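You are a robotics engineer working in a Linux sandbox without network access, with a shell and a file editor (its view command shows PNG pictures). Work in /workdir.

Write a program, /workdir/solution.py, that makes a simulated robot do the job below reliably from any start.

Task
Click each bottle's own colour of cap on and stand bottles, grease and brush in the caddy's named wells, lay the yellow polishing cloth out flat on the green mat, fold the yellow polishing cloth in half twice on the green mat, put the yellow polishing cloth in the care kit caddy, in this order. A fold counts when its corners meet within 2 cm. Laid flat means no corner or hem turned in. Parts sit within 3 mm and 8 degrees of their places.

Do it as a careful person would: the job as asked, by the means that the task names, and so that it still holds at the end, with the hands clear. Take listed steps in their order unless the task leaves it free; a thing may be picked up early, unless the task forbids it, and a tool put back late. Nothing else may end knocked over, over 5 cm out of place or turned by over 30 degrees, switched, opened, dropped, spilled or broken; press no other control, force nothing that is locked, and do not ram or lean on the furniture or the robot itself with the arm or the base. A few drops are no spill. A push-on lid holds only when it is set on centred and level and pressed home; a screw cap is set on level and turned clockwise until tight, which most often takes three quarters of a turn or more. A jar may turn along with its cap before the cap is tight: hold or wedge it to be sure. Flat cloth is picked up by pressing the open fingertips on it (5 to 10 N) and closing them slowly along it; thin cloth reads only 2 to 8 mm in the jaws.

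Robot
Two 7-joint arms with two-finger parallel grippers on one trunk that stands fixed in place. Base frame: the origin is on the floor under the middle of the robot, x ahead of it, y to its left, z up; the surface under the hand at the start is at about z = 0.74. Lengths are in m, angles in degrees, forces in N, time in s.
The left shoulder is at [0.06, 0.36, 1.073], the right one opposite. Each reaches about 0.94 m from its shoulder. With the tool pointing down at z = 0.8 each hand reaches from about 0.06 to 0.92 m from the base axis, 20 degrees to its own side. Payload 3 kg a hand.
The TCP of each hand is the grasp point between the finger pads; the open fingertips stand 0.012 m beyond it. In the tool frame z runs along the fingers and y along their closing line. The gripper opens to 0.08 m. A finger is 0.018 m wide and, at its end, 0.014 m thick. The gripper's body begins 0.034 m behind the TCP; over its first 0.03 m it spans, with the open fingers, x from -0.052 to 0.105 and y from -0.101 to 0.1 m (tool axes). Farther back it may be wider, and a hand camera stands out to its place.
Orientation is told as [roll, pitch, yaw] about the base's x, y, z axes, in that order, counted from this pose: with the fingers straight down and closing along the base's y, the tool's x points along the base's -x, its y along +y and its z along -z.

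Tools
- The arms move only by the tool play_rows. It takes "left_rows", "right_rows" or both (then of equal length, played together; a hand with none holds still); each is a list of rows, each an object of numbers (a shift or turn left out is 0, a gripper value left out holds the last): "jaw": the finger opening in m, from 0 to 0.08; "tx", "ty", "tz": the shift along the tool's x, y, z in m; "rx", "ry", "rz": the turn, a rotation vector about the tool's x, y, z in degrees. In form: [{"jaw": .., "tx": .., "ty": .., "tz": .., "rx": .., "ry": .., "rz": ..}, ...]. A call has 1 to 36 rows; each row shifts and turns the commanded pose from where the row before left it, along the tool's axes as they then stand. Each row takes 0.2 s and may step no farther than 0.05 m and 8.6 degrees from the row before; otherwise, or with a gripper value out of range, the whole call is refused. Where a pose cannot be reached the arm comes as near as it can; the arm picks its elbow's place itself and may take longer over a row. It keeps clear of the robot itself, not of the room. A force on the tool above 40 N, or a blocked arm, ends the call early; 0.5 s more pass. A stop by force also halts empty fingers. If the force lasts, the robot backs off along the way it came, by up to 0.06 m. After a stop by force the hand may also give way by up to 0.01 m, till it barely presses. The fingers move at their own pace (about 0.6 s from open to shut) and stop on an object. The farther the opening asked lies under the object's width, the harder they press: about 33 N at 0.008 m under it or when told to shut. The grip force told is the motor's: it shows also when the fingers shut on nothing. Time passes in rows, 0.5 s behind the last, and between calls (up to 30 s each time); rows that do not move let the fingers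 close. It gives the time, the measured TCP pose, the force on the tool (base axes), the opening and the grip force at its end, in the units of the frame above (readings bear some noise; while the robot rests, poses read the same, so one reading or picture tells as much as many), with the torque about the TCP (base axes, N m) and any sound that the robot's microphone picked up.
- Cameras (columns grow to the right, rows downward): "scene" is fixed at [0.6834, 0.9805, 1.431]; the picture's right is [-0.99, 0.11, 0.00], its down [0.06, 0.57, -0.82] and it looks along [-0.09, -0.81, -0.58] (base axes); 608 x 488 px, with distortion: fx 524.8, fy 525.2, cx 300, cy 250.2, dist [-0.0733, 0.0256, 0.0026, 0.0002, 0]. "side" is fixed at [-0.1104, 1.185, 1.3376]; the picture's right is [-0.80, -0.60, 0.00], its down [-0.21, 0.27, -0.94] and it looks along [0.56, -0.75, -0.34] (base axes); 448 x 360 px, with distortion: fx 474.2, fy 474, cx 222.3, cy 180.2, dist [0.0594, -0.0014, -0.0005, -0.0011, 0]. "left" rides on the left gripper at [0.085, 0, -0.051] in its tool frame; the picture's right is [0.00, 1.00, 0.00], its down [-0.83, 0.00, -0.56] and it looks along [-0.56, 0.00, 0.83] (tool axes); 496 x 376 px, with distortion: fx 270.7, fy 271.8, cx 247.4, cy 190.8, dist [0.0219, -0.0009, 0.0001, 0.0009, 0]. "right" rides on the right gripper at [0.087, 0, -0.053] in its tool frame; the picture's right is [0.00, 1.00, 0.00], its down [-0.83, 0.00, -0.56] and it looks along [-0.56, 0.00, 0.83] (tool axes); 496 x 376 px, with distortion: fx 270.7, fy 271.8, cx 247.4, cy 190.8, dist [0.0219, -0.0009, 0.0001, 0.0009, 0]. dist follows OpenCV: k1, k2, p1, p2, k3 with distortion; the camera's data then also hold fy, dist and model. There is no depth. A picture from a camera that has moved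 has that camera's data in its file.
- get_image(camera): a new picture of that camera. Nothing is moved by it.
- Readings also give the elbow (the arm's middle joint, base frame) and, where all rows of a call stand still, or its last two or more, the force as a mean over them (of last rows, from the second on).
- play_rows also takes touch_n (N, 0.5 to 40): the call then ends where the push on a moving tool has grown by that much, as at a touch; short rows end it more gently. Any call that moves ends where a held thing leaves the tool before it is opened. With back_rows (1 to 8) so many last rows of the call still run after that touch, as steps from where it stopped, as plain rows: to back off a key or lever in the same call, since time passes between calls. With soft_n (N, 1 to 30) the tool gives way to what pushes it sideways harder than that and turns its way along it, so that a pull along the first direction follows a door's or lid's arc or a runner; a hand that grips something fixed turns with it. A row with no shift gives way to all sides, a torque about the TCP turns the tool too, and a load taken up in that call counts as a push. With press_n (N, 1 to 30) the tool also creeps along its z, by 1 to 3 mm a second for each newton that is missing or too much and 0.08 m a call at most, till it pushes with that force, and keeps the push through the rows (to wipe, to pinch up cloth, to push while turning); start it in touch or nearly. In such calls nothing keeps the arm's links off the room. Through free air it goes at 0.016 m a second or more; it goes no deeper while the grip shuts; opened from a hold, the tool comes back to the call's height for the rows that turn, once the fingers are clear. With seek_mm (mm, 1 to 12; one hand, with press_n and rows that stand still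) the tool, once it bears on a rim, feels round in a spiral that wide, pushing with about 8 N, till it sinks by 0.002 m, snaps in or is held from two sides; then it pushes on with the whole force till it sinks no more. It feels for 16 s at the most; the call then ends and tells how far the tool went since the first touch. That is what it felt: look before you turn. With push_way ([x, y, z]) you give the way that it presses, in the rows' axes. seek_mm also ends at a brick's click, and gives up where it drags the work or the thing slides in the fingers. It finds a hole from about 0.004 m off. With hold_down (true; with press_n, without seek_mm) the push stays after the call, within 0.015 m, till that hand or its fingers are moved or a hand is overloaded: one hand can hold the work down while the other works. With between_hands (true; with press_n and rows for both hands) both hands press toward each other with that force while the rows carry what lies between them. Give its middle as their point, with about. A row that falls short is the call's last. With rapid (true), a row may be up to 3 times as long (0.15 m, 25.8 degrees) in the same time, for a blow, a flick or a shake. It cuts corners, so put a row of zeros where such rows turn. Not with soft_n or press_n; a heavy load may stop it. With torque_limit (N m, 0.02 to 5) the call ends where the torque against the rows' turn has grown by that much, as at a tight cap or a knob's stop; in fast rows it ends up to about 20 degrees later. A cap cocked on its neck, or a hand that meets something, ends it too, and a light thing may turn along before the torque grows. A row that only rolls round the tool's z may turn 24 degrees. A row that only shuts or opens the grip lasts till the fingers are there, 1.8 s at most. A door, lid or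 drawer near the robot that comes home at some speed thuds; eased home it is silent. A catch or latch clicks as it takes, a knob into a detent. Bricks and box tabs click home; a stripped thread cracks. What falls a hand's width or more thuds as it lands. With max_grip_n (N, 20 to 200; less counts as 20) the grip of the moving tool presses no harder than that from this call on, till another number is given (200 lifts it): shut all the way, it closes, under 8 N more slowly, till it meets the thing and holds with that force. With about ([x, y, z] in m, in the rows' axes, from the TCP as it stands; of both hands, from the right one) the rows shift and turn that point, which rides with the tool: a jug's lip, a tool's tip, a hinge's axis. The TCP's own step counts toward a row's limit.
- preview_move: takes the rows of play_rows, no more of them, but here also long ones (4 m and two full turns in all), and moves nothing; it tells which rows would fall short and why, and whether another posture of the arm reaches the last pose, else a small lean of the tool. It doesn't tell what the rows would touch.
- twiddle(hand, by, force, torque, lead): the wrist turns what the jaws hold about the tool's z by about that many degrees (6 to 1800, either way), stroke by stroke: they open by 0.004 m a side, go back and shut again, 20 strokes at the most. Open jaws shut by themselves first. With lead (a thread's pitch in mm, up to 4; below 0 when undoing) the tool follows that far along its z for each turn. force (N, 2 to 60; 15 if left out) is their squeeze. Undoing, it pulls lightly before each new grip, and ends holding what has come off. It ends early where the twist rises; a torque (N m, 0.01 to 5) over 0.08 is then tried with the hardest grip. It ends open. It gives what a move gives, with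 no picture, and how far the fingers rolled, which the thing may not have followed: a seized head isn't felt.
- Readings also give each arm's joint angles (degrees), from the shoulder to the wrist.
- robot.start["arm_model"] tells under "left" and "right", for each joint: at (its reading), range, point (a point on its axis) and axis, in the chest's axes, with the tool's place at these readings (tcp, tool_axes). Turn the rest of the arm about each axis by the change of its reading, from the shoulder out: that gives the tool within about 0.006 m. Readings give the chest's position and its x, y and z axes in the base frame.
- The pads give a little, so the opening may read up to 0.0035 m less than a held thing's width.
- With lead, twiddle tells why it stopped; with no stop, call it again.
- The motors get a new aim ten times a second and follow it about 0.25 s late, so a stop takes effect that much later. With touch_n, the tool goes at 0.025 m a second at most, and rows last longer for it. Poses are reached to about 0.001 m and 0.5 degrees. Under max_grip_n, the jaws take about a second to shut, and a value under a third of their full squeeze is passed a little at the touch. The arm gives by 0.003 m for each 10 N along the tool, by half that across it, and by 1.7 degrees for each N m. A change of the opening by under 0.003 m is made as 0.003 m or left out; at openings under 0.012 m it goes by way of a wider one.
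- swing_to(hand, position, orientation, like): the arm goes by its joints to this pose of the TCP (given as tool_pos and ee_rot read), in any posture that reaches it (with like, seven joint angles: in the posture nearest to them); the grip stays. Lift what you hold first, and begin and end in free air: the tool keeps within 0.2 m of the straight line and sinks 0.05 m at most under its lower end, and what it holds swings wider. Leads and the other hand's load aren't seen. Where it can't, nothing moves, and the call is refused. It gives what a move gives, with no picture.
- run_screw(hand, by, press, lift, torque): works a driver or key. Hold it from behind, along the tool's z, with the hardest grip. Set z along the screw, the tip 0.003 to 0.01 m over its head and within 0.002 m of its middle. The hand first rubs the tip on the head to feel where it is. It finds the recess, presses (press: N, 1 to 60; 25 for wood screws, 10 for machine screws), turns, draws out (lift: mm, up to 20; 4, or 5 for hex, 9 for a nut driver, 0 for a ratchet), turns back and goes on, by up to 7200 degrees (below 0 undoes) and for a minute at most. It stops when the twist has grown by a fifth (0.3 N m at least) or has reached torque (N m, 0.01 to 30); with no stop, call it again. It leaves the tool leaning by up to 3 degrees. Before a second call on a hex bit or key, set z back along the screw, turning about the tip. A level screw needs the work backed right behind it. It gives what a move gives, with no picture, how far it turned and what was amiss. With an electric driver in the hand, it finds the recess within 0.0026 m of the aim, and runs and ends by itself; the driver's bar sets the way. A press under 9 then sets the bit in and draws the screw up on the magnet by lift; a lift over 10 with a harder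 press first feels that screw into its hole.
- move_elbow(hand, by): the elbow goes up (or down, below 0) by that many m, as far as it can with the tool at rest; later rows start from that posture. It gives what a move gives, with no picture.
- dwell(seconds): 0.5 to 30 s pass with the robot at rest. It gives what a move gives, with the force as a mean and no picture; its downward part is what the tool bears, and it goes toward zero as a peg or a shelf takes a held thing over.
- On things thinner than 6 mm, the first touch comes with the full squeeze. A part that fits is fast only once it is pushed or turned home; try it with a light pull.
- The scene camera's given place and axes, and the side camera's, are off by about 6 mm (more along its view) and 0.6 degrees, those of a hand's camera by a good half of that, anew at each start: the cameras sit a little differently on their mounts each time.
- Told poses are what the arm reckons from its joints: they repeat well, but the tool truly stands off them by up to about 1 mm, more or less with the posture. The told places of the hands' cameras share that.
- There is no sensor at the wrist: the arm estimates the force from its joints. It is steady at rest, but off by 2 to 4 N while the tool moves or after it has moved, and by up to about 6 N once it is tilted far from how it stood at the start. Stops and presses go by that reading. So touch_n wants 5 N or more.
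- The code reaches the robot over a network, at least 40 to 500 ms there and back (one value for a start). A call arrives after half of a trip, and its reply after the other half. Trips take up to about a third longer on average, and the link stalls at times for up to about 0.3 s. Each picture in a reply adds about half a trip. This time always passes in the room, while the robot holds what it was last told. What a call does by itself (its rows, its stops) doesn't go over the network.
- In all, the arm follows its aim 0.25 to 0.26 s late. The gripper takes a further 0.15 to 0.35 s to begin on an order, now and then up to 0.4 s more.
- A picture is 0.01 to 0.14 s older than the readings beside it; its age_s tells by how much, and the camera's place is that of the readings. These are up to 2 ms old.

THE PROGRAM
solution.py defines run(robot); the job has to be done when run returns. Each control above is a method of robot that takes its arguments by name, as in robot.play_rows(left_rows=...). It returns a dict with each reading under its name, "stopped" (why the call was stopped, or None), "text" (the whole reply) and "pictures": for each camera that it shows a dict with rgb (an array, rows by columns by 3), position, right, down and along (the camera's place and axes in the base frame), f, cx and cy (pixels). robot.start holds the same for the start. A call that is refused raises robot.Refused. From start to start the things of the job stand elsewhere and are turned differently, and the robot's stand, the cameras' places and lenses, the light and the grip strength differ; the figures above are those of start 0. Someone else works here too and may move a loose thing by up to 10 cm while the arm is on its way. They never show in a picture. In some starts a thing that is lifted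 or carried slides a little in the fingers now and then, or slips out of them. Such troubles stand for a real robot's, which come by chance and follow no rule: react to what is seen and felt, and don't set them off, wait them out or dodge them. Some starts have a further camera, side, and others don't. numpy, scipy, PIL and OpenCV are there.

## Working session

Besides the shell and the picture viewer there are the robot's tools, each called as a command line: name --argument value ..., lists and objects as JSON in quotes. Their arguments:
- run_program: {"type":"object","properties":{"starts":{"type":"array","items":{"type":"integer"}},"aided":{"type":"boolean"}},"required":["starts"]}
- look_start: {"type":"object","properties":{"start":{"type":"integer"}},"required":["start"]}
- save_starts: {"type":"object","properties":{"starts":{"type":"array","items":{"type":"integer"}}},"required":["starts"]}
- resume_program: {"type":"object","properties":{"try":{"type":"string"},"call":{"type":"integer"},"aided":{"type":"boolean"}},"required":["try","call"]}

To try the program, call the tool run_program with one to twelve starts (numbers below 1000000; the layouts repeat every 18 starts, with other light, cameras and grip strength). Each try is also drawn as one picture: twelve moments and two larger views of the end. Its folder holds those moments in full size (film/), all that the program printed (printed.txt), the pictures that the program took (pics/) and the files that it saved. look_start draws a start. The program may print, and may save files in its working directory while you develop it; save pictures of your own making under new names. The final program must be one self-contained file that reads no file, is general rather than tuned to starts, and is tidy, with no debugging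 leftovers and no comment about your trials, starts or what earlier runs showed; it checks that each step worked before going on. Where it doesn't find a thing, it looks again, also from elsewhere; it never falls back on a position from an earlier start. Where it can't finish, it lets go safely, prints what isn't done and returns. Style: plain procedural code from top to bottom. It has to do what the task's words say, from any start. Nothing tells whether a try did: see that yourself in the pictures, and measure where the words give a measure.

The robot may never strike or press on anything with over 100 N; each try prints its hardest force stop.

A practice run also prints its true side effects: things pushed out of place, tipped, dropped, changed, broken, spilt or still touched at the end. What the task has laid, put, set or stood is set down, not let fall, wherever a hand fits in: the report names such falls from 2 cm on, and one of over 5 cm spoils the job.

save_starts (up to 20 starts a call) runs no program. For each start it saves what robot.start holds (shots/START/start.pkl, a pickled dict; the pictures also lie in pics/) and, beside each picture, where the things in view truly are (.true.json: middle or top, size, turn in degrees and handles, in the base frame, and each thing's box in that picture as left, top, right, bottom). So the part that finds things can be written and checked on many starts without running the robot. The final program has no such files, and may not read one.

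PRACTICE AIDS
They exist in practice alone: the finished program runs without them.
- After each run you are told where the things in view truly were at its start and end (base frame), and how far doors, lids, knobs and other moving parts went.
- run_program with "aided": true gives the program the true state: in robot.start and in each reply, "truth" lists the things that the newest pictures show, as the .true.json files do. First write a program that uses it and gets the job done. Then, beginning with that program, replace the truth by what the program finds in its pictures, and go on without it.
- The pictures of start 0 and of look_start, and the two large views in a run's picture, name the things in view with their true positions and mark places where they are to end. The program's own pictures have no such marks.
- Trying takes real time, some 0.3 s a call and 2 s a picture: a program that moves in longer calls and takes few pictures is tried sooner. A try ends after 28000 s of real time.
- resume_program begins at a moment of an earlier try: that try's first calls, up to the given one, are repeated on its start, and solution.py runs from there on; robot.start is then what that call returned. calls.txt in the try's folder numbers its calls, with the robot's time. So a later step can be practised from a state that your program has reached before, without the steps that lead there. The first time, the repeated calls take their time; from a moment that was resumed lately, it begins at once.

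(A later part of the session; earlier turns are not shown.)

```bash
cd /workdir && cat src/exp.py; cat src/dev.py; cat mkres.py; cat build.sh; cat off.py
```

```text
def tc(cam='scene'):
    look(cam); t=[t for t in TRUTH if t['name']=='yellow polishing cloth'][0]; return np.array(t['own_corners']),t['lies_open']
def bc(p): return np.round([*bench_coords(p),p[2]-MAT_TOP],3).tolist()
def tell(tag,cams=('scene',)):
    for c in cams: C,o=tc(c)
    print(tag,'#%d'%len(LOG),'t',readings['t'],'open',o,[bc(c) for c in C],'sides',[round(float(np.linalg.norm(a-b)),3) for a,b in zip(C,np.roll(C,-1,0))])
    for h in world['pinched']:
        p=measured(h)[0]; c=min(C,key=lambda c:np.linalg.norm(c-p)); print('    ',h,'tcp',bc(p),'corner-tcp',np.round(np.array(bc(c))-bc(p),3).tolist(),'w',width(h),'f',readings[h+'_force'])

def raw_pinch(hand,point,closing,jaw=0.04,force=5,slack=0,press=7):
    global PINCH_JAW
    PINCH_JAW=jaw; opt=pinch_pose(hand,point,closing,slack) or pinch_pose(hand,point,closing,45); pose=opt[1]
    travel(hand,shifted(pose,dz=0.08),jaw=jaw); come_over(hand,pose,0.02); f0=readings[hand+'_force']
    move(hand,shifted(pose,dz=-0.008),step=0.002,touch_n=force); f1=readings[hand+'_force']; z1=measured(hand)[0][2]
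    call('play_rows',**{hand+'_rows':[{},{},{},{'jaw':0.0},{}]},max_grip_n=40,**({'press_n':press} if press else {})); aims[hand]=measured_pose(hand)
    world['pinched'][hand]=aims[hand][3]; print('   pinched',hand,'w',width(hand),'z',z1,measured(hand)[0][2],'yaw %.0f'%(pose[3]-world['mat_yaw']),'lean %.0f'%np.linalg.norm(pose[4:]),f0,f1,readings[hand+'_force'],'off',np.round(aims[hand][:2]-pose[:2],4))
def bpose(hand,u,v,up): return reaching(hand,bench_point(u,v,MAT_TOP+up),aims[hand][3])
def both(path,us,**o): move_hands({h:[bpose(h,us[h],v,up) for v,up in path] for h in HANDS},**o)
def take_side(sign,a=0.004,b=0.01,jaw=0.04):
    C,_=tc(); two=sorted(sorted(C,key=lambda c:-sign*bench_coords(c)[1])[:2],key=lambda c:bench_coords(c)[0])
    along=unit((two[1]-two[0])[:2]); inw=np.array([-along[1],along[0]]); inw*=np.sign(inw@(C.mean(0)-two[0])[:2])
    for h,c,s in zip(('right','left'),two,(1,-1)): raw_pinch(h,c[:2]+a*inw+s*b*along,angle_of(inw),jaw)
    return C,two,along,inw
def let(hands,cams=HANDS):
    set_jaws(hands,0.03); move_hands({h:[shifted(aims[h],dz=0.06)] for h in hands},step=0.02); world['pinched'].clear(); tell('up',cams)
    move_hands({h:[lifted(h,aims[h],aims[h][2]+0.1)] for h in hands},step=0.03)
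def relay(sign,shake=False):
    take_side(sign); us={'right':-0.2,'left':0.03}
    move_hands({h:[shifted(aims[h],dz=0.04)] for h in HANDS},step=0.02)
    both([(0.0,0.2),(-sign*0.165,0.29)],us,step=0.025,rest=4); tell('hang')
    move('left',bpose('left',0.09,-sign*0.165,0.29),step=0.003,touch_n=5); tell('taut',(*HANDS,'scene')); print('span',pair_now()[2])
    us['left']=bench_coords(aims['left'])[0]-0.005
    both([(-sign*0.165,0.29)]+[(sign*v,up) for v,up in [(-0.105,0.225),(0.1,0.035),(0.125,TIP+0.004)]],us,step=0.015); tell('landed')
    let(HANDS,(*HANDS,'scene'))
def exp2():
    relay(-1); relay(1)
def overview(tag):
    look_at(bench_point(-0.07,0.0),0.40,['left']); tell(tag,('left',))
def fold1(sign,short=0.014,peak=0.11):
    C,two,along,inw=take_side(sign); far=sorted(sorted(C,key=lambda c:sign*bench_coords(c)[1])[:2],key=lambda c:bench_coords(c)[0])
    paths={}
    for h,c,f,s in zip(('right','left'),two,far,(1,-1)):
        a=aims[h][:2].copy(); b=f[:2]+s*0.008*along-short*inw
        paths[h]=[reaching(h,at_height(a+x*(b-a),MAT_TOP+z),aims[h][3]) for x,z in ((0.0,0.025),(0.1,0.06),(0.3,0.1),(0.5,peak),(0.7,0.09),(0.9,0.045),(1.0,0.022))]
    move_hands({h:paths[h][:4] for h in HANDS},step=0.012); tell('half')
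    move_hands({h:paths[h][4:] for h in HANDS},step=0.012); tell('landed',(*HANDS,'scene')); let(HANDS); overview('fold1')
def exp3():
    relay(-1); overview('flat'); fold1(1)
def trial(hand,k,j,a,b,turn=0,jaw=0.04,press=7,grip=40):
    """corner k, hem toward corner j is the one along the pads"""
    C,_=tc(); c=C[k]; along=unit((C[j]-c)[:2]); inw=np.array([-along[1],along[0]]); inw*=np.sign(inw@(C.mean(0)-c)[:2])
    opt=pinch_pose(hand,c[:2]+a*inw+b*along,angle_of(inw*np.cos(np.radians(turn))+along*np.sin(np.radians(turn))),0); pose=opt[1]
    travel(hand,shifted(pose,dz=0.03),z=0.8,jaw=jaw); move(hand,shifted(pose,dz=0.012),jaw=jaw,rest=2)
    move(hand,shifted(pose,dz=-0.008),step=0.002,touch_n=5); C1,_=tc(hand); n=len(LOG)-1
    call('play_rows',**{hand+'_rows':[{},{},{},{'jaw':0.0},{}]},max_grip_n=grip,**({'press_n':press} if press else {})); aims[hand]=measured_pose(hand); w=width(hand); z=aims[hand][2]
    move(hand,shifted(aims[hand],dz=0.02),step=0.01); C2,_=tc(hand); p=measured(hand)[0]; d=C2[k]-p
    print('#%d a %.3f b %.3f turn %d jaw %.3f press %s grip %d | corner z %.3f moved %.3f | w %.4f %.4f z %.4f lean %.0f| corner-tcp along %.3f inw %.3f z %.3f | others moved'%(n,a,b,turn,jaw,press,grip,c[2]-MAT_TOP,distance(C1[k],c),w,width(hand),z,np.linalg.norm(pose[4:]),d[:2]@along,d[:2]@inw,d[2]),np.round(np.linalg.norm(np.delete(C2-C,k,0),axis=1),3))
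    back=(c[:2]+0.012*inw+0.008*along)-aims[hand][:2]
    move(hand,shifted(aims[hand],*back,-0.016),step=0.01); set_jaws([hand],0.03); move(hand,shifted(aims[hand],dz=0.035),step=0.02)
def exp4():
    park('right',[make_pose(bench_point(0.0,0.0,0.8),0)])
    for a,b,turn,jaw,press,grip in [(0.004,0.01,0,0.04,7,40),(0.004,0.01,0,0.04,0,20),(0.004,0.004,0,0.04,7,20),(0.004,0.016,0,0.04,7,20),(-0.002,0.008,0,0.04,7,20),(0.010,0.008,0,0.04,7,20),
        (0.004,0.008,0,0.03,7,20),(0.004,0.008,0,0.05,7,20),(0.008,0.008,45,0.04,7,20),(0.002,0.002,45,0.04,7,20),(0.013,0.013,45,0.04,7,20),(0.004,0.0,0,0.04,7,20),(0.004,0.008,0,0.04,7,20),(0.004,0.06,0,0.04,7,20)]:
        trial('left',1,2,a,b,turn,jaw,press,grip)
def touch_at(hand,point,closing,jaw=0.04):
    opt=pinch_pose(hand,point,closing,0) or pinch_pose(hand,point,closing,45); pose=opt[1]
    travel(hand,shifted(pose,dz=0.08),jaw=jaw); come_over(hand,pose,0.02)
    move(hand,shifted(pose,dz=-0.008),step=0.002,touch_n=5); world['pinched'][hand]=1
def shut(hands,press=7,grip=20):
    call('play_rows',**{h+'_rows':[{},{},{},{'jaw':0.0},{}] for h in hands},max_grip_n=grip,press_n=press); aims.update({h:measured_pose(h) for h in hands})
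    print('   shut',[(h,width(h),round(aims[h][2],4),readings[h+'_force'],round(aims[h][3]-world['mat_yaw']),round(np.linalg.norm(aims[h][4:]))) for h in hands])
def take_side(sign,a=0.002,b=0.009,jaw=0.04):
    C,_=tc(); two=sorted(sorted(C,key=lambda c:-sign*bench_coords(c)[1])[:2],key=lambda c:bench_coords(c)[0])
    along=unit((two[1]-two[0])[:2]); inw=np.array([-along[1],along[0]]); inw*=np.sign(inw@(C.mean(0)-two[0])[:2])
    for h,c,s in zip(('right','left'),two,(1,-1)): touch_at(h,c[:2]+a*inw+s*b*along,angle_of(inw),jaw)
    shut(HANDS); C,_=tc()
    return C,two,along,inw
def midfold1(sign,b=0.012,jaw=0.04):
    C,_=tc(); near=sorted(C,key=lambda c:bench_coords(c)[0]); m={'right':(near[0]+near[1])[:2]/2,'left':(near[2]+near[3])[:2]/2}
    along=unit(m['left']-m['right'])
    for h,s in (('right',1),('left',-1)): touch_at(h,m[h]+s*b*along,angle_of(along)+90,jaw)
    shut(HANDS); us={h:bench_coords(aims[h])[0] for h in HANDS}; v0=np.mean([bench_coords(aims[h])[1] for h in HANDS])
    both([(v0,0.06),(v0,0.17)],us,step=0.015,rest=3); tell('hang',(*HANDS,'scene'))
    both([(v0+sign*x,z) for x,z in((-0.09,0.17),(-0.06,0.15),(0.055,0.035),(0.08,TIP+0.006))],us,step=0.012); tell('landed'); let(HANDS); overview('fold1')
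def midfold2(sign,jaw=0.04,press=8):
    park('right',[make_pose(bench_point(-0.1,0.0,0.8),0)])
    cl=find_cloth(look('left')); mid,yaw,length,breadth=rectangle(cl['outline']); print('rect',bench_coords(mid),yaw-world['mat_yaw'],length,breadth)
    touch_at('left',mid,yaw,jaw); shut(['left'],press); p=aims['left'].copy(); d=heading(yaw); d*=sign*np.sign(d@heading(world['mat_yaw']))
    move('left',shifted(p,dz=0.05),shifted(p,dz=0.16),step=0.015,rest=3); tell('hang',('left','scene'))
    move('left',*[reaching('left',at_height(p[:2]+x*d,MAT_TOP+z),p[3]) for x,z in((-0.09,0.17),(-0.06,0.15),(0.055,0.035),(0.08,TIP+0.008))],step=0.012); tell('landed'); let(['left'],['left']); overview('fold2')
def exp5():
    midfold1(-1); midfold2(-1)
def trial2(tag,pt,closing,jaw,press,lift=0.03):
    touch_at('left',bench_point(*pt)[:2],world['mat_yaw']+closing,jaw); look('left'); print(tag,pt,closing,jaw,press,'#%d'%len(LOG),end=''); shut(['left'],press); p=aims['left'].copy()
    move('left',shifted(p,dz=lift),step=0.015); look('left'); look('scene'); print('        lifted w',width('left')); move('left',shifted(p,dz=0.001),step=0.015); set_jaws(['left'],jaw); move('left',shifted(p,dz=0.04)); world['pinched'].clear()
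def exp6():
    park('right',[make_pose(bench_point(-0.1,0.0,0.8),0)])
    trial2('top wide',(-0.065,-0.035),0,0.07,10)
    C,_=tc(); u=max(bench_coords(C)[:,0]); v=np.mean(bench_coords(C)[:,1])-0.062
    trial2('edge',(u-0.02,v),0,0.044,7)
    C,_=tc(); u=min(bench_coords(C)[:,0]); v=np.mean(bench_coords(C)[:,1])-0.062
    trial2('edge small',(u+0.006,v),0,0.04,7)
    trial2('top hard',(-0.01,v),0,0.04,18)
    tell('end')
def stow(sign,a=0.012,jaw=0.05,press=10):
    cl=find_cloth(look('left')); mid,yaw,length,breadth=rectangle(cl['outline']); print('rect',bench_coords(mid),yaw-world['mat_yaw'],length,breadth)
    uv=bench_coords(cl['outline']); band=uv[np.abs(uv[:,1]-bench_coords(mid)[1])<0.02]; u=sign*np.max(sign*band[:,0])
    touch_at('left',bench_point(u-sign*a,bench_coords(mid)[1])[:2],world['mat_yaw'],jaw); look('left'); shut(['left'],press); p=aims['left'].copy()
    move('left',shifted(p,dz=0.05),shifted(p,dz=0.2),step=0.015,rest=3); tell('hang',('left','scene'))
    t=caddy_points(world['caddy'],TRAY); d=heading(world['caddy'][2]); d*=sign*np.sign(d@heading(world['mat_yaw']))
    print('yaw',p[3]-world['mat_yaw'])
    move('left',*[make_pose(at_height(t+x*d,CADDY_FLOOR+z),p[3]) for x,z in((-0.06,0.2),(-0.06,0.15),(0.04,0.05),(0.055,TIP+0.02))],step=0.012); tell('landed'); let(['left'],['left','scene'])
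    look_at(at_height(t,TABLE),0.3,['left'])
def exp7():
    midfold2(-1,0.07,10); stow(-1)
def fold5(sign,us,x0,short=0.014,taut=True,leans=None):
    """hands hold the hem on the sign side; x runs toward -sign v; the lower hem lands at v=x0"""
    def P(h,x,z,du=0):
        p=bench_point(us[h]+du,x0-sign*x,MAT_TOP+z); q=reaching(h,p,aims[h][3])
        return q if leans is None else make_pose(p,aims[h][3],leans[h])
    def go(path,**o): move_hands({h:[P(h,x,z) for x,z in path] for h in HANDS},**o)
    move_hands({h:[shifted(aims[h],dz=0.04)] for h in HANDS},step=0.02)
    go([(0.05,0.2),(-0.06,0.305)],step=0.025,rest=4)
    if taut:
        move('left',P('left',-0.06,0.305,0.05),step=0.003,touch_n=5); us['left']=bench_coords(aims['left'])[0]-0.012; print('span',pair_now()[2])
    tell('hang')
    go([(-0.06,0.305),(-0.01,0.26),(0.14,0.135)],step=0.012); tell('lower half',(*HANDS,'scene'))
    go([(0.115,0.125),(0.06,0.07)],step=0.012); C,_=tc('left'); tell('before',('right',))
    low=sorted(sorted(C,key=lambda c:c[2])[:2],key=lambda c:bench_coords(c)[0]); along=unit((low[1]-low[0])[:2]); span=pair_now()[2]; mid=(low[0]+low[1])[:2]/2
    back=np.array([-along[1],along[0]]); back*=np.sign(back@(pair_now()[0]-mid))
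    paths={h:[make_pose(at_height(mid+s*span/2*along+x*back,MAT_TOP+z),aims[h][3],aims[h][4:] if leans is not None else reaching(h,at_height(mid+s*span/2*along+x*back,MAT_TOP+z),0)[4:]) for x,z in((short+0.012,0.035),(short,TIP+0.006))] for h,s in(('right',-1),('left',1))}
    move_hands(paths,step=0.008); tell('landed'); let(HANDS); overview('folded')
def turn_strip(to=(-0.135,0.0)):
    park('right',[make_pose(bench_point(-0.1,0.0,0.8),0)])
    cl=find_cloth(look('left')); mid,yaw,length,breadth=rectangle(cl['outline']); print('rect',bench_coords(mid),yaw-world['mat_yaw'],length,breadth)
    touch_at('left',mid,yaw,0.08); p=aims['left'].copy(); world['pinched'].clear()
    call('play_rows',left_rows=[{}]*4,press_n=7); aims['left']=p=measured_pose('left')
    turn=90 if p[3]<bearing('left',p)-20 else -90
    move('left',make_pose(bench_point(*to,p[2]),p[3]+turn),step=0.006,turn=4,press_n=7); print(readings['text'][-200:]); aims['left']=measured_pose('left'); tell('turned',('left',))
    move('left',shifted(aims['left'],dz=0.06)); overview('turned')
def exp8():
    take_side(-1); fold5(-1,{'right':-0.2,'left':0.04},-0.075); turn_strip()


# ---- development only
import sys, pickle, time, traceback, functools
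LOG=[]; CALLS=[]; TRUTH=[]; DEPTH=[0]
_call=call
def call(control, **a):
    r=_call(control, **a)
    if r.get('truth'): TRUTH[:]=r['truth']
    if control=='get_image':
        p=dict(r['pictures'][a['camera']]); p['rgb']=cv2.imencode('.png',p['rgb'])[1]
        LOG.append(dict(cam=a['camera'],pic=p,truth=r.get('truth'),S={k:v for k,v in readings.items() if k not in('pictures','text','truth')},
                        world=pickle.dumps({k:v for k,v in world.items() if k!='heap_grid'}),mounts=dict(mounts),aims=dict(aims),by=[f.name for f in traceback.extract_stack()[-7:-2]]))
    else:
        CALLS.append(dict(control=control,a={k:(v if not k.endswith('_rows') else len(v)) for k,v in a.items()},S={k:v for k,v in readings.items() if k not in('pictures','truth','arm_model')},aims=dict(aims),by=[f.name for f in traceback.extract_stack()[-7:-1]],n=len(LOG)))
        extra=[l[:150] for l in r['text'].split('\n') if not l.startswith(('left_','right_','chest','t:','left joints','right joints')) and 'as much as was asked' not in l]
        if extra: print('  '*DEPTH[0]+'!',r['t'],extra)
    return r
def short(x):
    if isinstance(x,np.ndarray): return str(np.round(x,4).tolist()) if x.size<13 else 'arr'
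    if isinstance(x,dict): return ('cloth(%.4f,%s,%s)'%(x['area'],x['whole'],[(np.round(bench_coords(c['at']),3).tolist(),round(c['quality'],2)) for c in x['corners']]) if 'outline' in x else 'corner(%s,%.2f)'%(np.round(bench_coords(x['at']),3).tolist(),x['quality']) if 'quality' in x else '{'+','.join(f'{k}:{short(v)}' for k,v in x.items())+'}' if len(x)<8 else 'dict')
    if isinstance(x,(tuple,list,set)): return '('+','.join(short(v) for v in list(x)[:8])+')'
    if isinstance(x,(float,np.floating)): return '%.4f'%x
    return 'fn' if callable(x) else str(x)
def traced(name):
    f=globals()[name]
    def g(*a,**k):
        print('  '*DEPTH[0]+name,short(a),'t',readings.get('t'),'#%d'%len(LOG)); DEPTH[0]+=1
        try: r=f(*a,**k)
        finally: DEPTH[0]-=1
        if r is not None: print('  '*DEPTH[0]+' ->',short(r))
        return r
    globals()[name]=g
def traced1(name):
    f=globals()[name]
    def g(*a,**k):
        r=f(*a,**k); print('  '*DEPTH[0]+name,short(a),'->',short(r),'t',readings.get('t'),'#%d'%len(LOG)); return r
    globals()[name]=g
for n in 'search calibrate pick shift set_down click_cap stand_in_well into_well recover'.split(): traced(n)
for n in 'lower note_things'.split(): traced1(n)
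for n in 'see_cloth pinch lay_by_one lay_by_two release take_one_corner take_second_corner spread_cloth'.split(): traced(n)
for n in 'plan_lay'.split(): traced1(n)
_pinch=pinch
def pinch(hand,*a,**k):
    try: return _pinch(hand,*a,**k)
    finally: print('  '*DEPTH[0]+'  width',width(hand),'z',measured(hand)[0][2])
_draw=draw_taut
def draw_taut():
    s0=pair_now()[2]; _draw(); print('  '*DEPTH[0]+'taut %.3f -> %.3f'%(s0,pair_now()[2]),[(width(h),readings[h+'_force']) for h in HANDS],readings['stopped'] is not None); look('scene')
def resumed(r):
    global robot
    robot=r; st=pickle.loads(STATE); readings.update(st['S']); readings.update(r.start); world.update(st['world']); world.setdefault('pinched',{}); mounts.update(st['mounts'])
    world['heap_grid']=make_grid(bench_point(-0.1,-0.15),world['mat_yaw'],0.5,0.36,0.01)
    aims.update({h:measured_pose(h) for h in HANDS})
    for h in HANDS:
        if h not in mounts: calibrate(h)
    exec(RESUME)
STATE=None; SPREAD_TRIES=7
_run=run
def run(r):
    out=sys.stdout; sys.stdout=open('out.txt','w',buffering=1)
    try: (resumed if STATE else _run)(r)
    except Exception: traceback.print_exc(file=sys.stdout); print(traceback.format_exc()[-300:],file=out)
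    finally: print(mounts); pickle.dump(LOG,open('log.pkl','wb')); pickle.dump(CALLS,open('calls.pkl','wb'))
TRIES=3
# usage: mkres.py RUN LOGINDEX 'code'  -> builds solution.py for resuming; prints the call number
import sys,pickle,os,re
run,k,code=sys.argv[1],int(sys.argv[2]),sys.argv[3]
L=pickle.load(open(f'/workdir/runs/{run}/log.pkl','rb')); l=L[k]
st=dict(S=l['S'],world=pickle.loads(l['world']),mounts=l['mounts'])
open('/workdir/src/state.py','w').write(f'STATE={pickle.dumps(st)!r}\nRESUME={code!r}\n')
os.system('bash /workdir/build.sh src/dev.py src/state.py '+' '.join(sys.argv[4:]))
t=l['S']['t']; print([x.strip() for x in open(f'/workdir/runs/{run}/calls.txt') if 'get_image' in x and abs(float(x.split()[1])-t)<0.8], t)
cd /workdir; cat src/p[0-9]_*.py $@ > solution.py; python3 -m pyflakes solution.py 2>/dev/null | head; python3 -c "import solution"
import pickle,json,glob,numpy as np,cv2,time,os
def load(*parts):
    src=''.join(open(f'/workdir/src/{p}.py').read() for p in parts); g={}; exec(compile(src,'sol','exec'),g); return g
def all_parts(): return [os.path.basename(f)[:-3] for f in sorted(glob.glob('/workdir/src/p[0-9]_*.py'))]
def start_truth(s):
    T={}
    for f in glob.glob(f'/workdir/shots/{s}/pics/*.true.json'):
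        d=json.load(open(f)); d=d['things'] if 'things' in d else list(d.values())[0]
        for t in d: T[(t['name'],tuple(t.get('centre',t.get('top'))))]=t
    return list(T.values())
def restore(G,l):
    G['readings'].update(l['S']); w=G['world']; w.clear(); w.update(pickle.loads(l['world'])); G['mounts'].clear(); G['mounts'].update(l['mounts']); G['aims'].update(l['aims'])
    if 'mat' in w: w['heap_grid']=G['make_grid'](G['bench_point'](-0.1,-0.15),w['mat_yaw'],0.5,0.36,0.01)
    p=dict(l['pic']); p['rgb']=cv2.imdecode(p['rgb'],1); return G['prepared'](p,l['cam'])
def log(run): return pickle.load(open(f'/workdir/runs/{run}/log.pkl','rb'))
def sheet(ims,cols,out='/workdir/v/a.png',scale=1.0,tags=None):
    ims=[np.clip(i,0,255).astype(np.uint8) for i in ims]; ims=[np.dstack([i]*3) if i.ndim==2 else i.copy() for i in ims]
    ims=[cv2.resize(i,None,fx=scale,fy=scale,interpolation=cv2.INTER_AREA) for i in ims]
    h=max(i.shape[0] for i in ims); w=max(i.shape[1] for i in ims); W=np.zeros((h*((len(ims)+cols-1)//cols),w*cols,3),np.uint8)
    for k,i in enumerate(ims):
        if tags: cv2.putText(i,str(tags[k]),(3,13),0,0.45,(255,0,255),1,cv2.LINE_AA)
        W[h*(k//cols):h*(k//cols)+i.shape[0],w*(k%cols):w*(k%cols)+i.shape[1]]=i
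    cv2.imwrite(out,W[...,::-1])
```

```bash
cd /workdir && cat src/p2_vision.py
```

```text
# ---------------------------------------------------------------- pictures

def prepared(picture, camera):
    """A picture with its camera's pose as arrays, its colour maps, and the pixels that no finger hides."""
    view = {'camera': camera, 'rgb': balanced(picture['rgb'].astype(np.float32)),
            'told': (np.array(picture['position']), np.array([picture[name] for name in ('right', 'down', 'along')])),
            'lens': np.array([[picture['f'], 0, picture['cx']], [0, picture.get('fy', picture['f']), picture['cy']], [0, 0, 1]]),
            'dist': np.array(picture.get('dist', np.zeros(5)), float)}
    view = mounted(view, mounts.get(camera, np.zeros(6)))
    view.update(colour_maps(view['rgb']), free=np.ones(view['rgb'].shape[:2], np.float32))
    if camera in HANDS:
        pose = measured_pose(camera)
        for box in hand_boxes(width(camera))[len(HAND_BOXES):]:
            view = hiding(view, box_corners(pose, [box]))
    return view


def hiding(view, points, margin=4):
    """The view without the patch that some points span."""
    free, hull = view['free'].copy(), cv2.convexHull(project(view, points).astype(np.int32))
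    cv2.polylines(cv2.fillConvexPoly(free, hull, 0.0), [hull], True, 0.0, 2 * margin)
    return {**view, 'free': free}


def mounted(view, mount):
    """The view with its camera shifted (mm) and turned (degrees) in its own axes."""
    point, axes = view['told']
    turn = Rotation.from_rotvec(mount[3:], degrees=True).as_matrix()
    return {**view, 'at': point + mount[:3] @ axes / 1000, 'axes': turn.T @ axes}


def look(camera):
    return prepared(call('get_image', camera=camera)['pictures'][camera], camera)


def ramp(value, low, high):
    return np.clip((value - low) / (high - low), 0, 1).astype(np.float32)


def balanced(rgb):
    """The picture without the colour cast that its grey things show."""
    pixels = rgb[::4, ::4].reshape(-1, 3)
    top = pixels.max(axis=1)
    grey = (top > 50) & (top < 240) & (pixels.min(axis=1) > 0.68 * top) & (pixels @ [-0.5, 1, -0.5] < 0.07 * top)
    if grey.sum() < 200:
        return rgb
    cast = np.median(pixels[grey] / pixels[grey].mean(axis=1, keepdims=True), axis=0)
    glare = ramp(rgb.min(axis=2, keepdims=True), 225, 250)
    return rgb / (cast + glare * (cast.min() - cast))


def colour_maps(rgb):
    """For each colour of the job, how surely each pixel has it (0 to 1)."""
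    r, g, b = cv2.GaussianBlur(rgb, (0, 0), 0.7).transpose(2, 0, 1)
    top, low = np.maximum(np.maximum(r, g), b) + 10, np.minimum(np.minimum(r, g), b)
    redness = (r - g) / np.maximum(r - b, 1)
    warm = ramp((r - b) / top, 0.25, 0.45)
    greenness = g - (r + b) / 2
    greenish = ramp(greenness / top, 0.07, 0.13) * ramp((g - np.maximum(r, b)) / top, 0.0, 0.06)
    of_mat = greenness[(greenish > 0.9) & (greenness < 0.22 * top)]
    glaring = ramp(greenness / (np.percentile(of_mat, 80) if len(of_mat) > 3000 else 20), 1.25, 1.55)
    return {'blue': ramp((b - np.maximum(r, 0.9 * g)) / np.minimum(top, 150), 0.14, 0.32), 'mat': greenish,
            'green': greenish * np.maximum(ramp(greenness / top, 0.235, 0.3), glaring),
            'yellow': warm * ramp(redness, 0.46, 0.41) * ramp((g - b) / top, 0.22, 0.32),
            'wood': warm * ramp(redness, 0.36, 0.41) * ramp(redness, 0.64, 0.58),
            'orange': warm * ramp(redness, 0.58, 0.64),
            'grey': ramp((top - 10 - low) / top, 0.3, 0.2), 'light': np.log(low + 10),
            'cream': np.log(low + 10) + 1.5 * np.clip(np.log((r + 10) / (b + 10)), -0.1, 0.1)}


def project(view, points):
    local = (np.asarray(points, float) - view['at']) @ view['axes'].T
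    x, y = np.moveaxis(local[..., :2] / np.maximum(local[..., 2:], 1e-3), -1, 0)
    k1, k2, p1, p2, k3 = view['dist']
    r2 = np.minimum(x * x + y * y, 4.0)
    gain = 1 + k1 * r2 + k2 * r2 ** 2 + k3 * r2 ** 3
    bent = np.stack([x * gain + 2 * p1 * x * y + p2 * (r2 + 2 * x * x), y * gain + p1 * (r2 + 2 * y * y) + 2 * p2 * x * y], -1)
    return np.clip(bent * np.diag(view['lens'])[:2] + view['lens'][:2, 2], -2000, 2000)


def on_level(view, pixels, z):
    """Where the rays through some pixels meet the level z."""
    flat = cv2.undistortPoints(np.asarray(pixels, float).reshape(-1, 1, 2), view['lens'], view['dist']).reshape(-1, 2)
    rays = np.column_stack([flat, np.ones(len(flat))]) @ view['axes']
    return view['at'][:2] + rays[:, :2] * (np.reshape(z, (-1, 1)) - view['at'][2]) / np.minimum(rays[:, 2:], -1e-3)


def make_grid(middle, yaw, half_length, half_width, cell):
    """Level points in rows and columns; the columns advance along the yaw."""
    along, across = (np.arange(-round(half / cell), round(half / cell) + 1) * cell for half in (half_length, half_width))
    return middle[:2] + along[None, :, None] * heading(yaw) + across[:, None, None] * heading(yaw + 90)


def grid_points(grid, cells):
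    return grid[0, 0] + np.asarray(cells, float) @ np.array([grid[0, 1] - grid[0, 0], grid[1, 0] - grid[0, 0]])


def grid_cells(grid, points):
    return (points - grid[0, 0]) @ np.linalg.inv(np.array([grid[0, 1] - grid[0, 0], grid[1, 0] - grid[0, 0]]))


def from_above(view, grid, z, *names):
    """The named maps of a view as they would look from straight above, if all lay on the level z."""
    pixels = project(view, np.dstack([grid, np.full(grid.shape[:2], z)])).astype(np.float32)
    return [cv2.remap(view[name], pixels, None, cv2.INTER_LINEAR) for name in names]


def disc(radius):
    return cv2.getStructuringElement(cv2.MORPH_ELLIPSE, (2 * radius + 1, 2 * radius + 1))


def blobs(mask, least=1):
    """The connected patches of a mask, largest first, each as its cells (column, row)."""
    count, labels, stats, _ = cv2.connectedComponentsWithStats(mask.astype(np.uint8))
    order = [k for k in 1 + np.argsort(-stats[1:count, cv2.CC_STAT_AREA]) if stats[k, cv2.CC_STAT_AREA] >= least]
    return [np.argwhere(labels == k)[:, ::-1] for k in order[:40]]


def rectangle(points):
    """Middle, yaw of the long side, length and breadth of the least rectangle round some points."""
    middle, (a, b), yaw = cv2.minAreaRect((points * 1000).astype(np.float32))
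    return np.array(middle) / 1000, yaw if a >= b else yaw + 90, max(a, b) / 1000, min(a, b) / 1000


# ---------------------------------------------------------------- finding the mat, the wall and the caddy

def find_mat(views):
    """The mat's middle and the yaw of its long side, pointing away from the robot; None if it isn't seen."""
    grid = make_grid(np.array([0.65, 0.0]), 0, 0.6, 1.0, 0.004)
    best = None
    for view in views:
        green = cv2.morphologyEx((from_above(view, grid, MAT_TOP, 'mat')[0] > 0.5).astype(np.uint8), cv2.MORPH_OPEN, disc(7))
        for cells in blobs(green, 3000)[:1]:
            middle, yaw, length, breadth = rectangle(grid_points(grid, cells))
            error = abs(length - MAT_SIZE[0]) + abs(breadth - MAT_SIZE[1]) + (0 if view['camera'] in HANDS else 0.015)
            yaw = angle_of(middle) + wrap(yaw - angle_of(middle), 180)
            if error < 0.12 and (best is None or error < best[0]):
                best = error, middle + (MAT_SIZE[0] - length) / 2 * heading(yaw), yaw
    return best and best[1:]


def find_wall(views):
    """The v of the bench's back edge: the first long step in brightness behind the mat."""
    grid = make_grid(bench_point(-0.1, -0.55), world['mat_yaw'], 0.4, 0.2, 0.004)
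    edges = []
    for view in views:
        light, free, grey = from_above(view, grid, TABLE, 'light', 'free', 'grey')
        clear = cv2.erode((free * grey > 0.5).astype(np.uint8), disc(3)) > 0
        steps = np.where(clear, cv2.Sobel(cv2.GaussianBlur(light, (0, 0), 1.5), -1, 0, 1) / 8, np.nan)
        profile = np.array([abs(np.nanmedian(row)) if np.isfinite(row).sum() > 30 else 0.0 for row in steps])
        strong = np.flatnonzero(profile > max(0.012, 0.5 * profile.max()))
        if len(strong):
            edges.append(bench_coords(grid[strong[-1], 0])[1] - 0.005)
    return float(np.median(edges)) if edges else None


def find_words(view, middle, reach):
    """White words on a dark ground near a point: for each its pixel, its place and its length."""
    grid = make_grid(middle, 0, reach, reach, 0.0006)
    light, free, grey = from_above(view, grid, CADDY_TOP, 'light', 'free', 'grey')
    ground = cv2.morphologyEx(cv2.GaussianBlur(light, (0, 0), 1.0), cv2.MORPH_OPEN, disc(12))
    shine = np.clip(np.exp(light - ground) - 1.2, 0, None) * (grey > 0.3)
    letters = (shine > np.maximum(0.3, 0.3 * cv2.dilate(shine, disc(8)))).astype(np.uint8)
    inside = cv2.erode((free > 0.5).astype(np.uint8), disc(4))
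    words = []
    for cells in blobs(cv2.morphologyEx(letters, cv2.MORPH_CLOSE, disc(4)), 300):
        place, yaw, length, breadth = rectangle(grid_points(grid, cells))
        if 0.018 < length < 0.07 and 0.005 < breadth < 0.018 and inside[cells[:, 1], cells[:, 0]].all():
            place = grid_points(grid, cells.mean(axis=0))
            words.append({'pixel': project(view, at_height(place, CADDY_TOP)), 'yaw': yaw, 'length': length, 'breadth': breadth})
    return words


def caddy_points(caddy, local):
    """Points of the caddy (u along its row of wells, v toward its tray) in the base frame."""
    return caddy[:2] + np.asarray(local)[..., :2] @ np.array([heading(caddy[2]), heading(caddy[2] + 90)])


def find_caddy(view, near, reach=0.25):
    """The caddy's x, y and yaw from its labels, with the pairs (label, pixel) behind them; or None."""
    words = find_words(view, near, reach)
    pairs = [(k, word, on_level(view, word['pixel'], label[2])[0]) for word in words for k, label in enumerate(LABELS)
             if abs(word['length'] - label[3]) < 0.003 and abs(word['breadth'] - label[4]) < 0.003]
    best = None
    for (k1, word1, at1), (k2, word2, at2) in itertools.combinations(pairs, 2):
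        if k1 == k2 or abs(distance(at1, at2) - distance(LABELS[k1], LABELS[k2])) > 0.004:
            continue
        yaw = angle_of(at2 - at1) - angle_of(LABELS[k2] - LABELS[k1])
        caddy = np.array([*(at1 - caddy_points([0, 0, yaw], LABELS[k1])), yaw])
        agree = [(k, word, at) for k, word, at in pairs
                 if distance(at, caddy_points(caddy, LABELS[k])) < 0.005 and abs(wrap(word['yaw'] - yaw, 180)) < 12]
        score = len(agree) - 50 * sum(abs(word['length'] - LABELS[k, 3]) for k, word, _ in agree)
        if 'caddy' in world:
            score += 0.8 * (abs(wrap(yaw - world['caddy'][2])) < 40)
        if score > 2.4 and (best is None or score > best[0]):
            best = score, caddy, agree
    if best is None:
        return None
    _, caddy, agree = best
    labels, places = LABELS[[k for k, _, _ in agree]], np.array([at for _, _, at in agree])
    caddy = least_squares(lambda guess: 1000 * (caddy_points(guess, labels) - places).ravel(), caddy, loss='soft_l1').x
    return caddy, [(k, word['pixel']) for k, word, _ in agree]


def fit_mount(sightings, caddy):
    """How a hand's camera sits on its mount, from several views of the labels; also the mean miss in mm."""
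    def misses(unknown):
        found = [1000 * (on_level(mounted(view, unknown[:6]), [pixel for _, pixel in seen], LABELS[[k for k, _ in seen], 2])
                         - caddy_points(unknown[6:] * [0.001, 0.001, 1], LABELS[[k for k, _ in seen]])).ravel()
                 for view, seen in sightings]
        return np.concatenate(found + [0.3 * unknown[:6] / [3, 3, 3, 0.35, 0.35, 0.35]])
    fit = least_squares(misses, np.concatenate([np.zeros(6), caddy * [1000, 1000, 1]]), loss='soft_l1', f_scale=0.4)
    return fit.x[:6], np.abs(fit.fun[:-6]).mean()


# ---------------------------------------------------------------- finding the parts

def outline(name, section, yaw):
    """Points round a stretch of a part, given as pairs of height and radius, about the middle of its foot."""
    if name == 'brush':
        flat = np.array([[a, b] for a in np.linspace(-0.03, 0.03, 7) for b in (-0.01, 0.01)]) @ np.array([heading(yaw), heading(yaw + 90)])
        return np.array([[*point, z] for z, _ in section for point in flat])
    return np.array([[*(radius * heading(angle)), z] for z, radius in section for angle in range(0, 360, 15)])


def stencil(view, grid, level, name, foot, yaw):
    """Weights that add up to 1 where the part's colour should show and to -1 on a band round the part."""
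    canvas = np.zeros(grid.shape[:2], np.uint8)
    for coloured, section in sections(name):
        rays = foot + outline(name, section, yaw) - view['at']
        cells = grid_cells(grid, view['at'][:2] + rays[:, :2] * (level - view['at'][2]) / rays[:, 2:])
        cv2.fillConvexPoly(canvas, cv2.convexHull(np.round(cells * 16).astype(np.int32)), 2 if coloured else 1, shift=4)
    band = (cv2.dilate(canvas, disc(round(0.004 / distance(grid[0, 0], grid[0, 1])))) > 0) & (canvas == 0)
    return ((canvas == 2) / max((canvas == 2).sum(), 1) - band / max(band.sum(), 1)).astype(np.float32)


def sections(name):
    """A part's stretches from the foot up, each with whether it bears the part's colour."""
    part = PARTS[name]
    if world['capped'].get(name):
        return part['sections'] + [(True, [(part['seat'], CAP_RADIUS), (part['seat'] + CAP_HEIGHT, CAP_RADIUS)])]
    return part['sections']


def skin(name, foot, yaw):
    """Points all over a part."""
    profile = np.array([level for _, section in sections(name) for level in section])
    heights = np.linspace(0, profile[-1, 0], 12)
    return foot + outline(name, np.column_stack([heights, np.interp(heights, *profile[np.argsort(profile[:, 0])].T)]), yaw)


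def part_height(name):
    return sections(name)[-1][1][-1][0]


def fit_lid(view, foot, reach, cell):
    """Seeks the grease tub's pale round lid by its edge. Gives how well it fits (0 to 1), the foot and a yaw."""
    radius, level = grip_width('grease') / 2, foot[2] + part_height('grease')
    grid = make_grid(foot, 0, reach + radius + 0.004, reach + radius + 0.004, cell)
    cream, free, grey = from_above(view, grid, level, 'cream', 'free', 'grey')
    blur = max(0.8 * cell, (view['at'][2] - level) / view['lens'][0, 0])
    slopes = np.array(np.gradient(cv2.GaussianBlur(cream, (0, 0), blur / cell), cell))[::-1]
    slopes *= cv2.erode(free, disc(1 + round(2 * blur / cell))) / np.hypot(np.linalg.norm(slopes, axis=0), 0.02 / blur)
    offsets = make_grid(np.zeros(2), 0, radius + 0.004, radius + 0.004, cell).transpose(2, 0, 1)
    spans = np.linalg.norm(offsets, axis=0) + 1e-9
    ring, inside = np.exp(-0.5 * ((spans - radius) / blur) ** 2), spans < radius - 0.002
    scores = sum(cv2.matchTemplate(slope.astype(np.float32), (-offset / spans * ring / ring.sum()).astype(np.float32), cv2.TM_CCORR)
                 for slope, offset in zip(slopes, offsets))
    scores *= ramp(cv2.matchTemplate(grey, (inside / inside.sum()).astype(np.float32), cv2.TM_CCORR), 0.4, 0.7)
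    near_best = np.clip(scores - scores.max() + 0.03, 0, None)
    row, column = (np.average(index, weights=near_best) - size // 2 for index, size in zip(np.indices(scores.shape), scores.shape))
    return float(scores.max()), foot + [column * cell, row * cell, 0], 0.0


def fit_part(view, name, foot, yaw=0.0, reach=0.008, cell=0.0005):
    """Slides a part's stencil over a view. Gives how well it fits at best (0 to 1), the foot and the yaw."""
    if name == 'grease':
        return fit_lid(view, foot, reach, cell)
    level = foot[2] + 0.8 * part_height(name)
    slant = distance(foot, view['at']) / max(view['at'][2] - foot[2] - part_height(name), 0.03)
    half = 0.045 + part_height(name) * min(slant, 1.5)
    yaws = yaw + np.arange(-6.0, 6.1, 1.0) if name == 'brush' else [0.0]
    for _ in range(2):
        grid = make_grid(foot, 0, half + reach, half + reach, cell)
        colour, free = from_above(view, grid, level, PARTS[name]['colour'], 'free')
        margin = round(reach / cell)
        inner = grid[margin:-margin, margin:-margin]
        scores = np.array([cv2.matchTemplate(colour * free, stencil(view, inner, level, name, foot, turn), cv2.TM_CCORR)
                           for turn in yaws])
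        near_best = np.clip(scores - scores.max() + 0.01, 0, None)
        turn, row, column = (np.average(index, weights=near_best) for index in np.indices(scores.shape))
        foot, yaw = foot + [(column - margin) * cell, (row - margin) * cell, 0], float(np.interp(turn, range(len(yaws)), yaws))
        reach, yaws = 4 * cell, yaw + np.arange(-2.0, 2.1, 0.5) if name == 'brush' else [0.0]
    return float(scores.max()), foot, yaw


def view_middle(view):
    """The point of the bench in the middle of what a hand's camera sees past the fingers."""
    return on_level(view, [[view['lens'][0, 2], 0.35 * len(view['free'])]], TABLE)[0]


def find_part(view, name):
    """The best fit of a part in a view; None if it isn't there."""
    if name == 'grease':
        guesses = [fit_lid(view, at_height(view_middle(view), TABLE), 0.33, 0.002)[1:]]
    else:
        mask = cv2.morphologyEx((view[PARTS[name]['colour']] * view['free'] > 0.5).astype(np.uint8), cv2.MORPH_OPEN, disc(1))
        level = TABLE + 0.8 * PARTS[name].get('seat', part_height(name))
        boxes = [rectangle(on_level(view, pixels, level)) for pixels in blobs(mask, 25)]
        guesses = [(middle, yaw) for middle, yaw, length, _ in boxes if length < 0.13]
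    fits = [fit_part(view, name, at_height(middle, floor_at(middle)), yaw, 0.02, 0.001) for middle, yaw in guesses if on_bench(middle)]
    fits = [fit_part(view, name, at_height(foot, floor_at(foot)), yaw, 0.003) for score, foot, yaw in fits if score > 0.4]
    best = max(fits, key=lambda fit: fit[0], default=None)
    if best and name == 'grease':
        expected = name in world['parts'] and distance(best[1], world['parts'][name][0]) < 0.015
        return best if best[0] > (0.72 if expected else 0.82) else None
    return best if best and best[0] > 0.55 else None


def on_bench(point):
    u, v = bench_coords(point)
    return -0.7 < u < 0.25 and world['wall'] < v < MAT_SIZE[1] / 2 + 0.05


def caddy_coords(points):
    caddy = world['caddy']
    return (np.asarray(points)[..., :2] - caddy[:2]) @ np.array([heading(caddy[2]), heading(caddy[2] + 90)]).T


def floor_at(point):
    """The height of what a part would stand on at a point."""
    if 'caddy' in world and (np.abs(caddy_coords(point)) < CADDY_SIZE / 2).all():
        return CADDY_FLOOR
    return MAT_TOP if (np.abs(bench_coords(point)) < MAT_SIZE / 2).all() else TABLE


# ---------------------------------------------------------------- finding the cloth

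def find_cloth(view):
    """The cloth's outline (anticlockwise, a point every 2 mm), its area, middle and corners; None if it isn't seen."""
    grid = make_grid(view_middle(view), 0, 0.4, 0.4, 0.001)
    yellow, free = from_above(view, grid, MAT_TOP + 0.002, 'yellow', 'free')
    mask = cv2.morphologyEx((yellow * free > 0.5).astype(np.uint8), cv2.MORPH_CLOSE, disc(1))
    contours = cv2.findContours(cv2.morphologyEx(mask, cv2.MORPH_OPEN, disc(1)), cv2.RETR_EXTERNAL, cv2.CHAIN_APPROX_NONE)[0]
    contour = max(contours, key=cv2.contourArea, default=None)
    if contour is None or cv2.contourArea(contour) < 2000:
        return None
    cells = contour[::1 if cv2.contourArea(contour, True) > 0 else -1, 0].astype(float)
    cells = np.mean([np.roll(cells, k, axis=0) for k in (-1, 0, 1)], axis=0)
    way = np.cumsum(np.linalg.norm(cells - np.roll(cells, 1, axis=0), axis=1))
    cells = np.column_stack([np.interp(np.arange(0, way[-1], 2), way, axis, period=way[-1]) for axis in cells.T])
    clear = cv2.erode((free > 0.5).astype(np.uint8), disc(4), borderValue=0)[tuple(np.round(cells).astype(int).T[::-1])] > 0
    moments, points = cv2.moments(contour), grid_points(grid, cells)
    return {'outline': points, 'whole': clear.all(), 'area': moments['m00'] * 1e-6, 'corners': find_corners(points, clear),
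            'middle': grid_points(grid, [moments['m10'] / moments['m00'], moments['m01'] / moments['m00']])}


def fit_line(points):
    """A point of the line through some points, its direction from the first to the last, and their scatter round it."""
    _, spread, axes = np.linalg.svd(points - points.mean(axis=0))
    return points.mean(axis=0), axes[0] * np.sign(axes[0] @ (points[-1] - points[0])), spread[1] / np.sqrt(len(points))


def find_corners(outline, clear):
    """The tips of an outline, each with how much it looks like a corner of the cloth itself: square, sharp and straight."""
    ahead, behind = ((np.roll(outline, k, axis=0) - outline).T for k in (-8, 8))
    angles = (angle_of(behind) - angle_of(ahead)) % 360
    corners = []
    for k in np.flatnonzero((angles < 145) & (angles <= np.min([np.roll(angles, k) for k in range(-7, 8)], axis=0))):
        if clear[np.arange(k - 8, k + 9) % len(clear)].all():
            (a, first, bent_a), (b, second, bent_b) = (fit_line(outline[(k + way * np.arange(2, 14)) % len(outline)]) for way in (1, -1))
            angle = (angle_of(second) - angle_of(first)) % 360
            meet = a + first * np.linalg.lstsq(np.column_stack([first, -second]), b - a, rcond=None)[0][0]
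            blunt = np.linalg.norm(outline - meet, axis=1).min()
            flaws = ((angle - 90) / 22) ** 2 + (max(blunt - 0.0012, 0) / 0.002) ** 2 + ((bent_a + bent_b) / 0.0015) ** 2
            corners.append({'at': meet if blunt < 0.004 else outline[k], 'inward': heading(angle_of(first) + angle / 2),
                            'quality': float(np.exp(-flaws / 2)), 'index': k, 'features': (angle, blunt, bent_a, bent_b)})
    return corners
```

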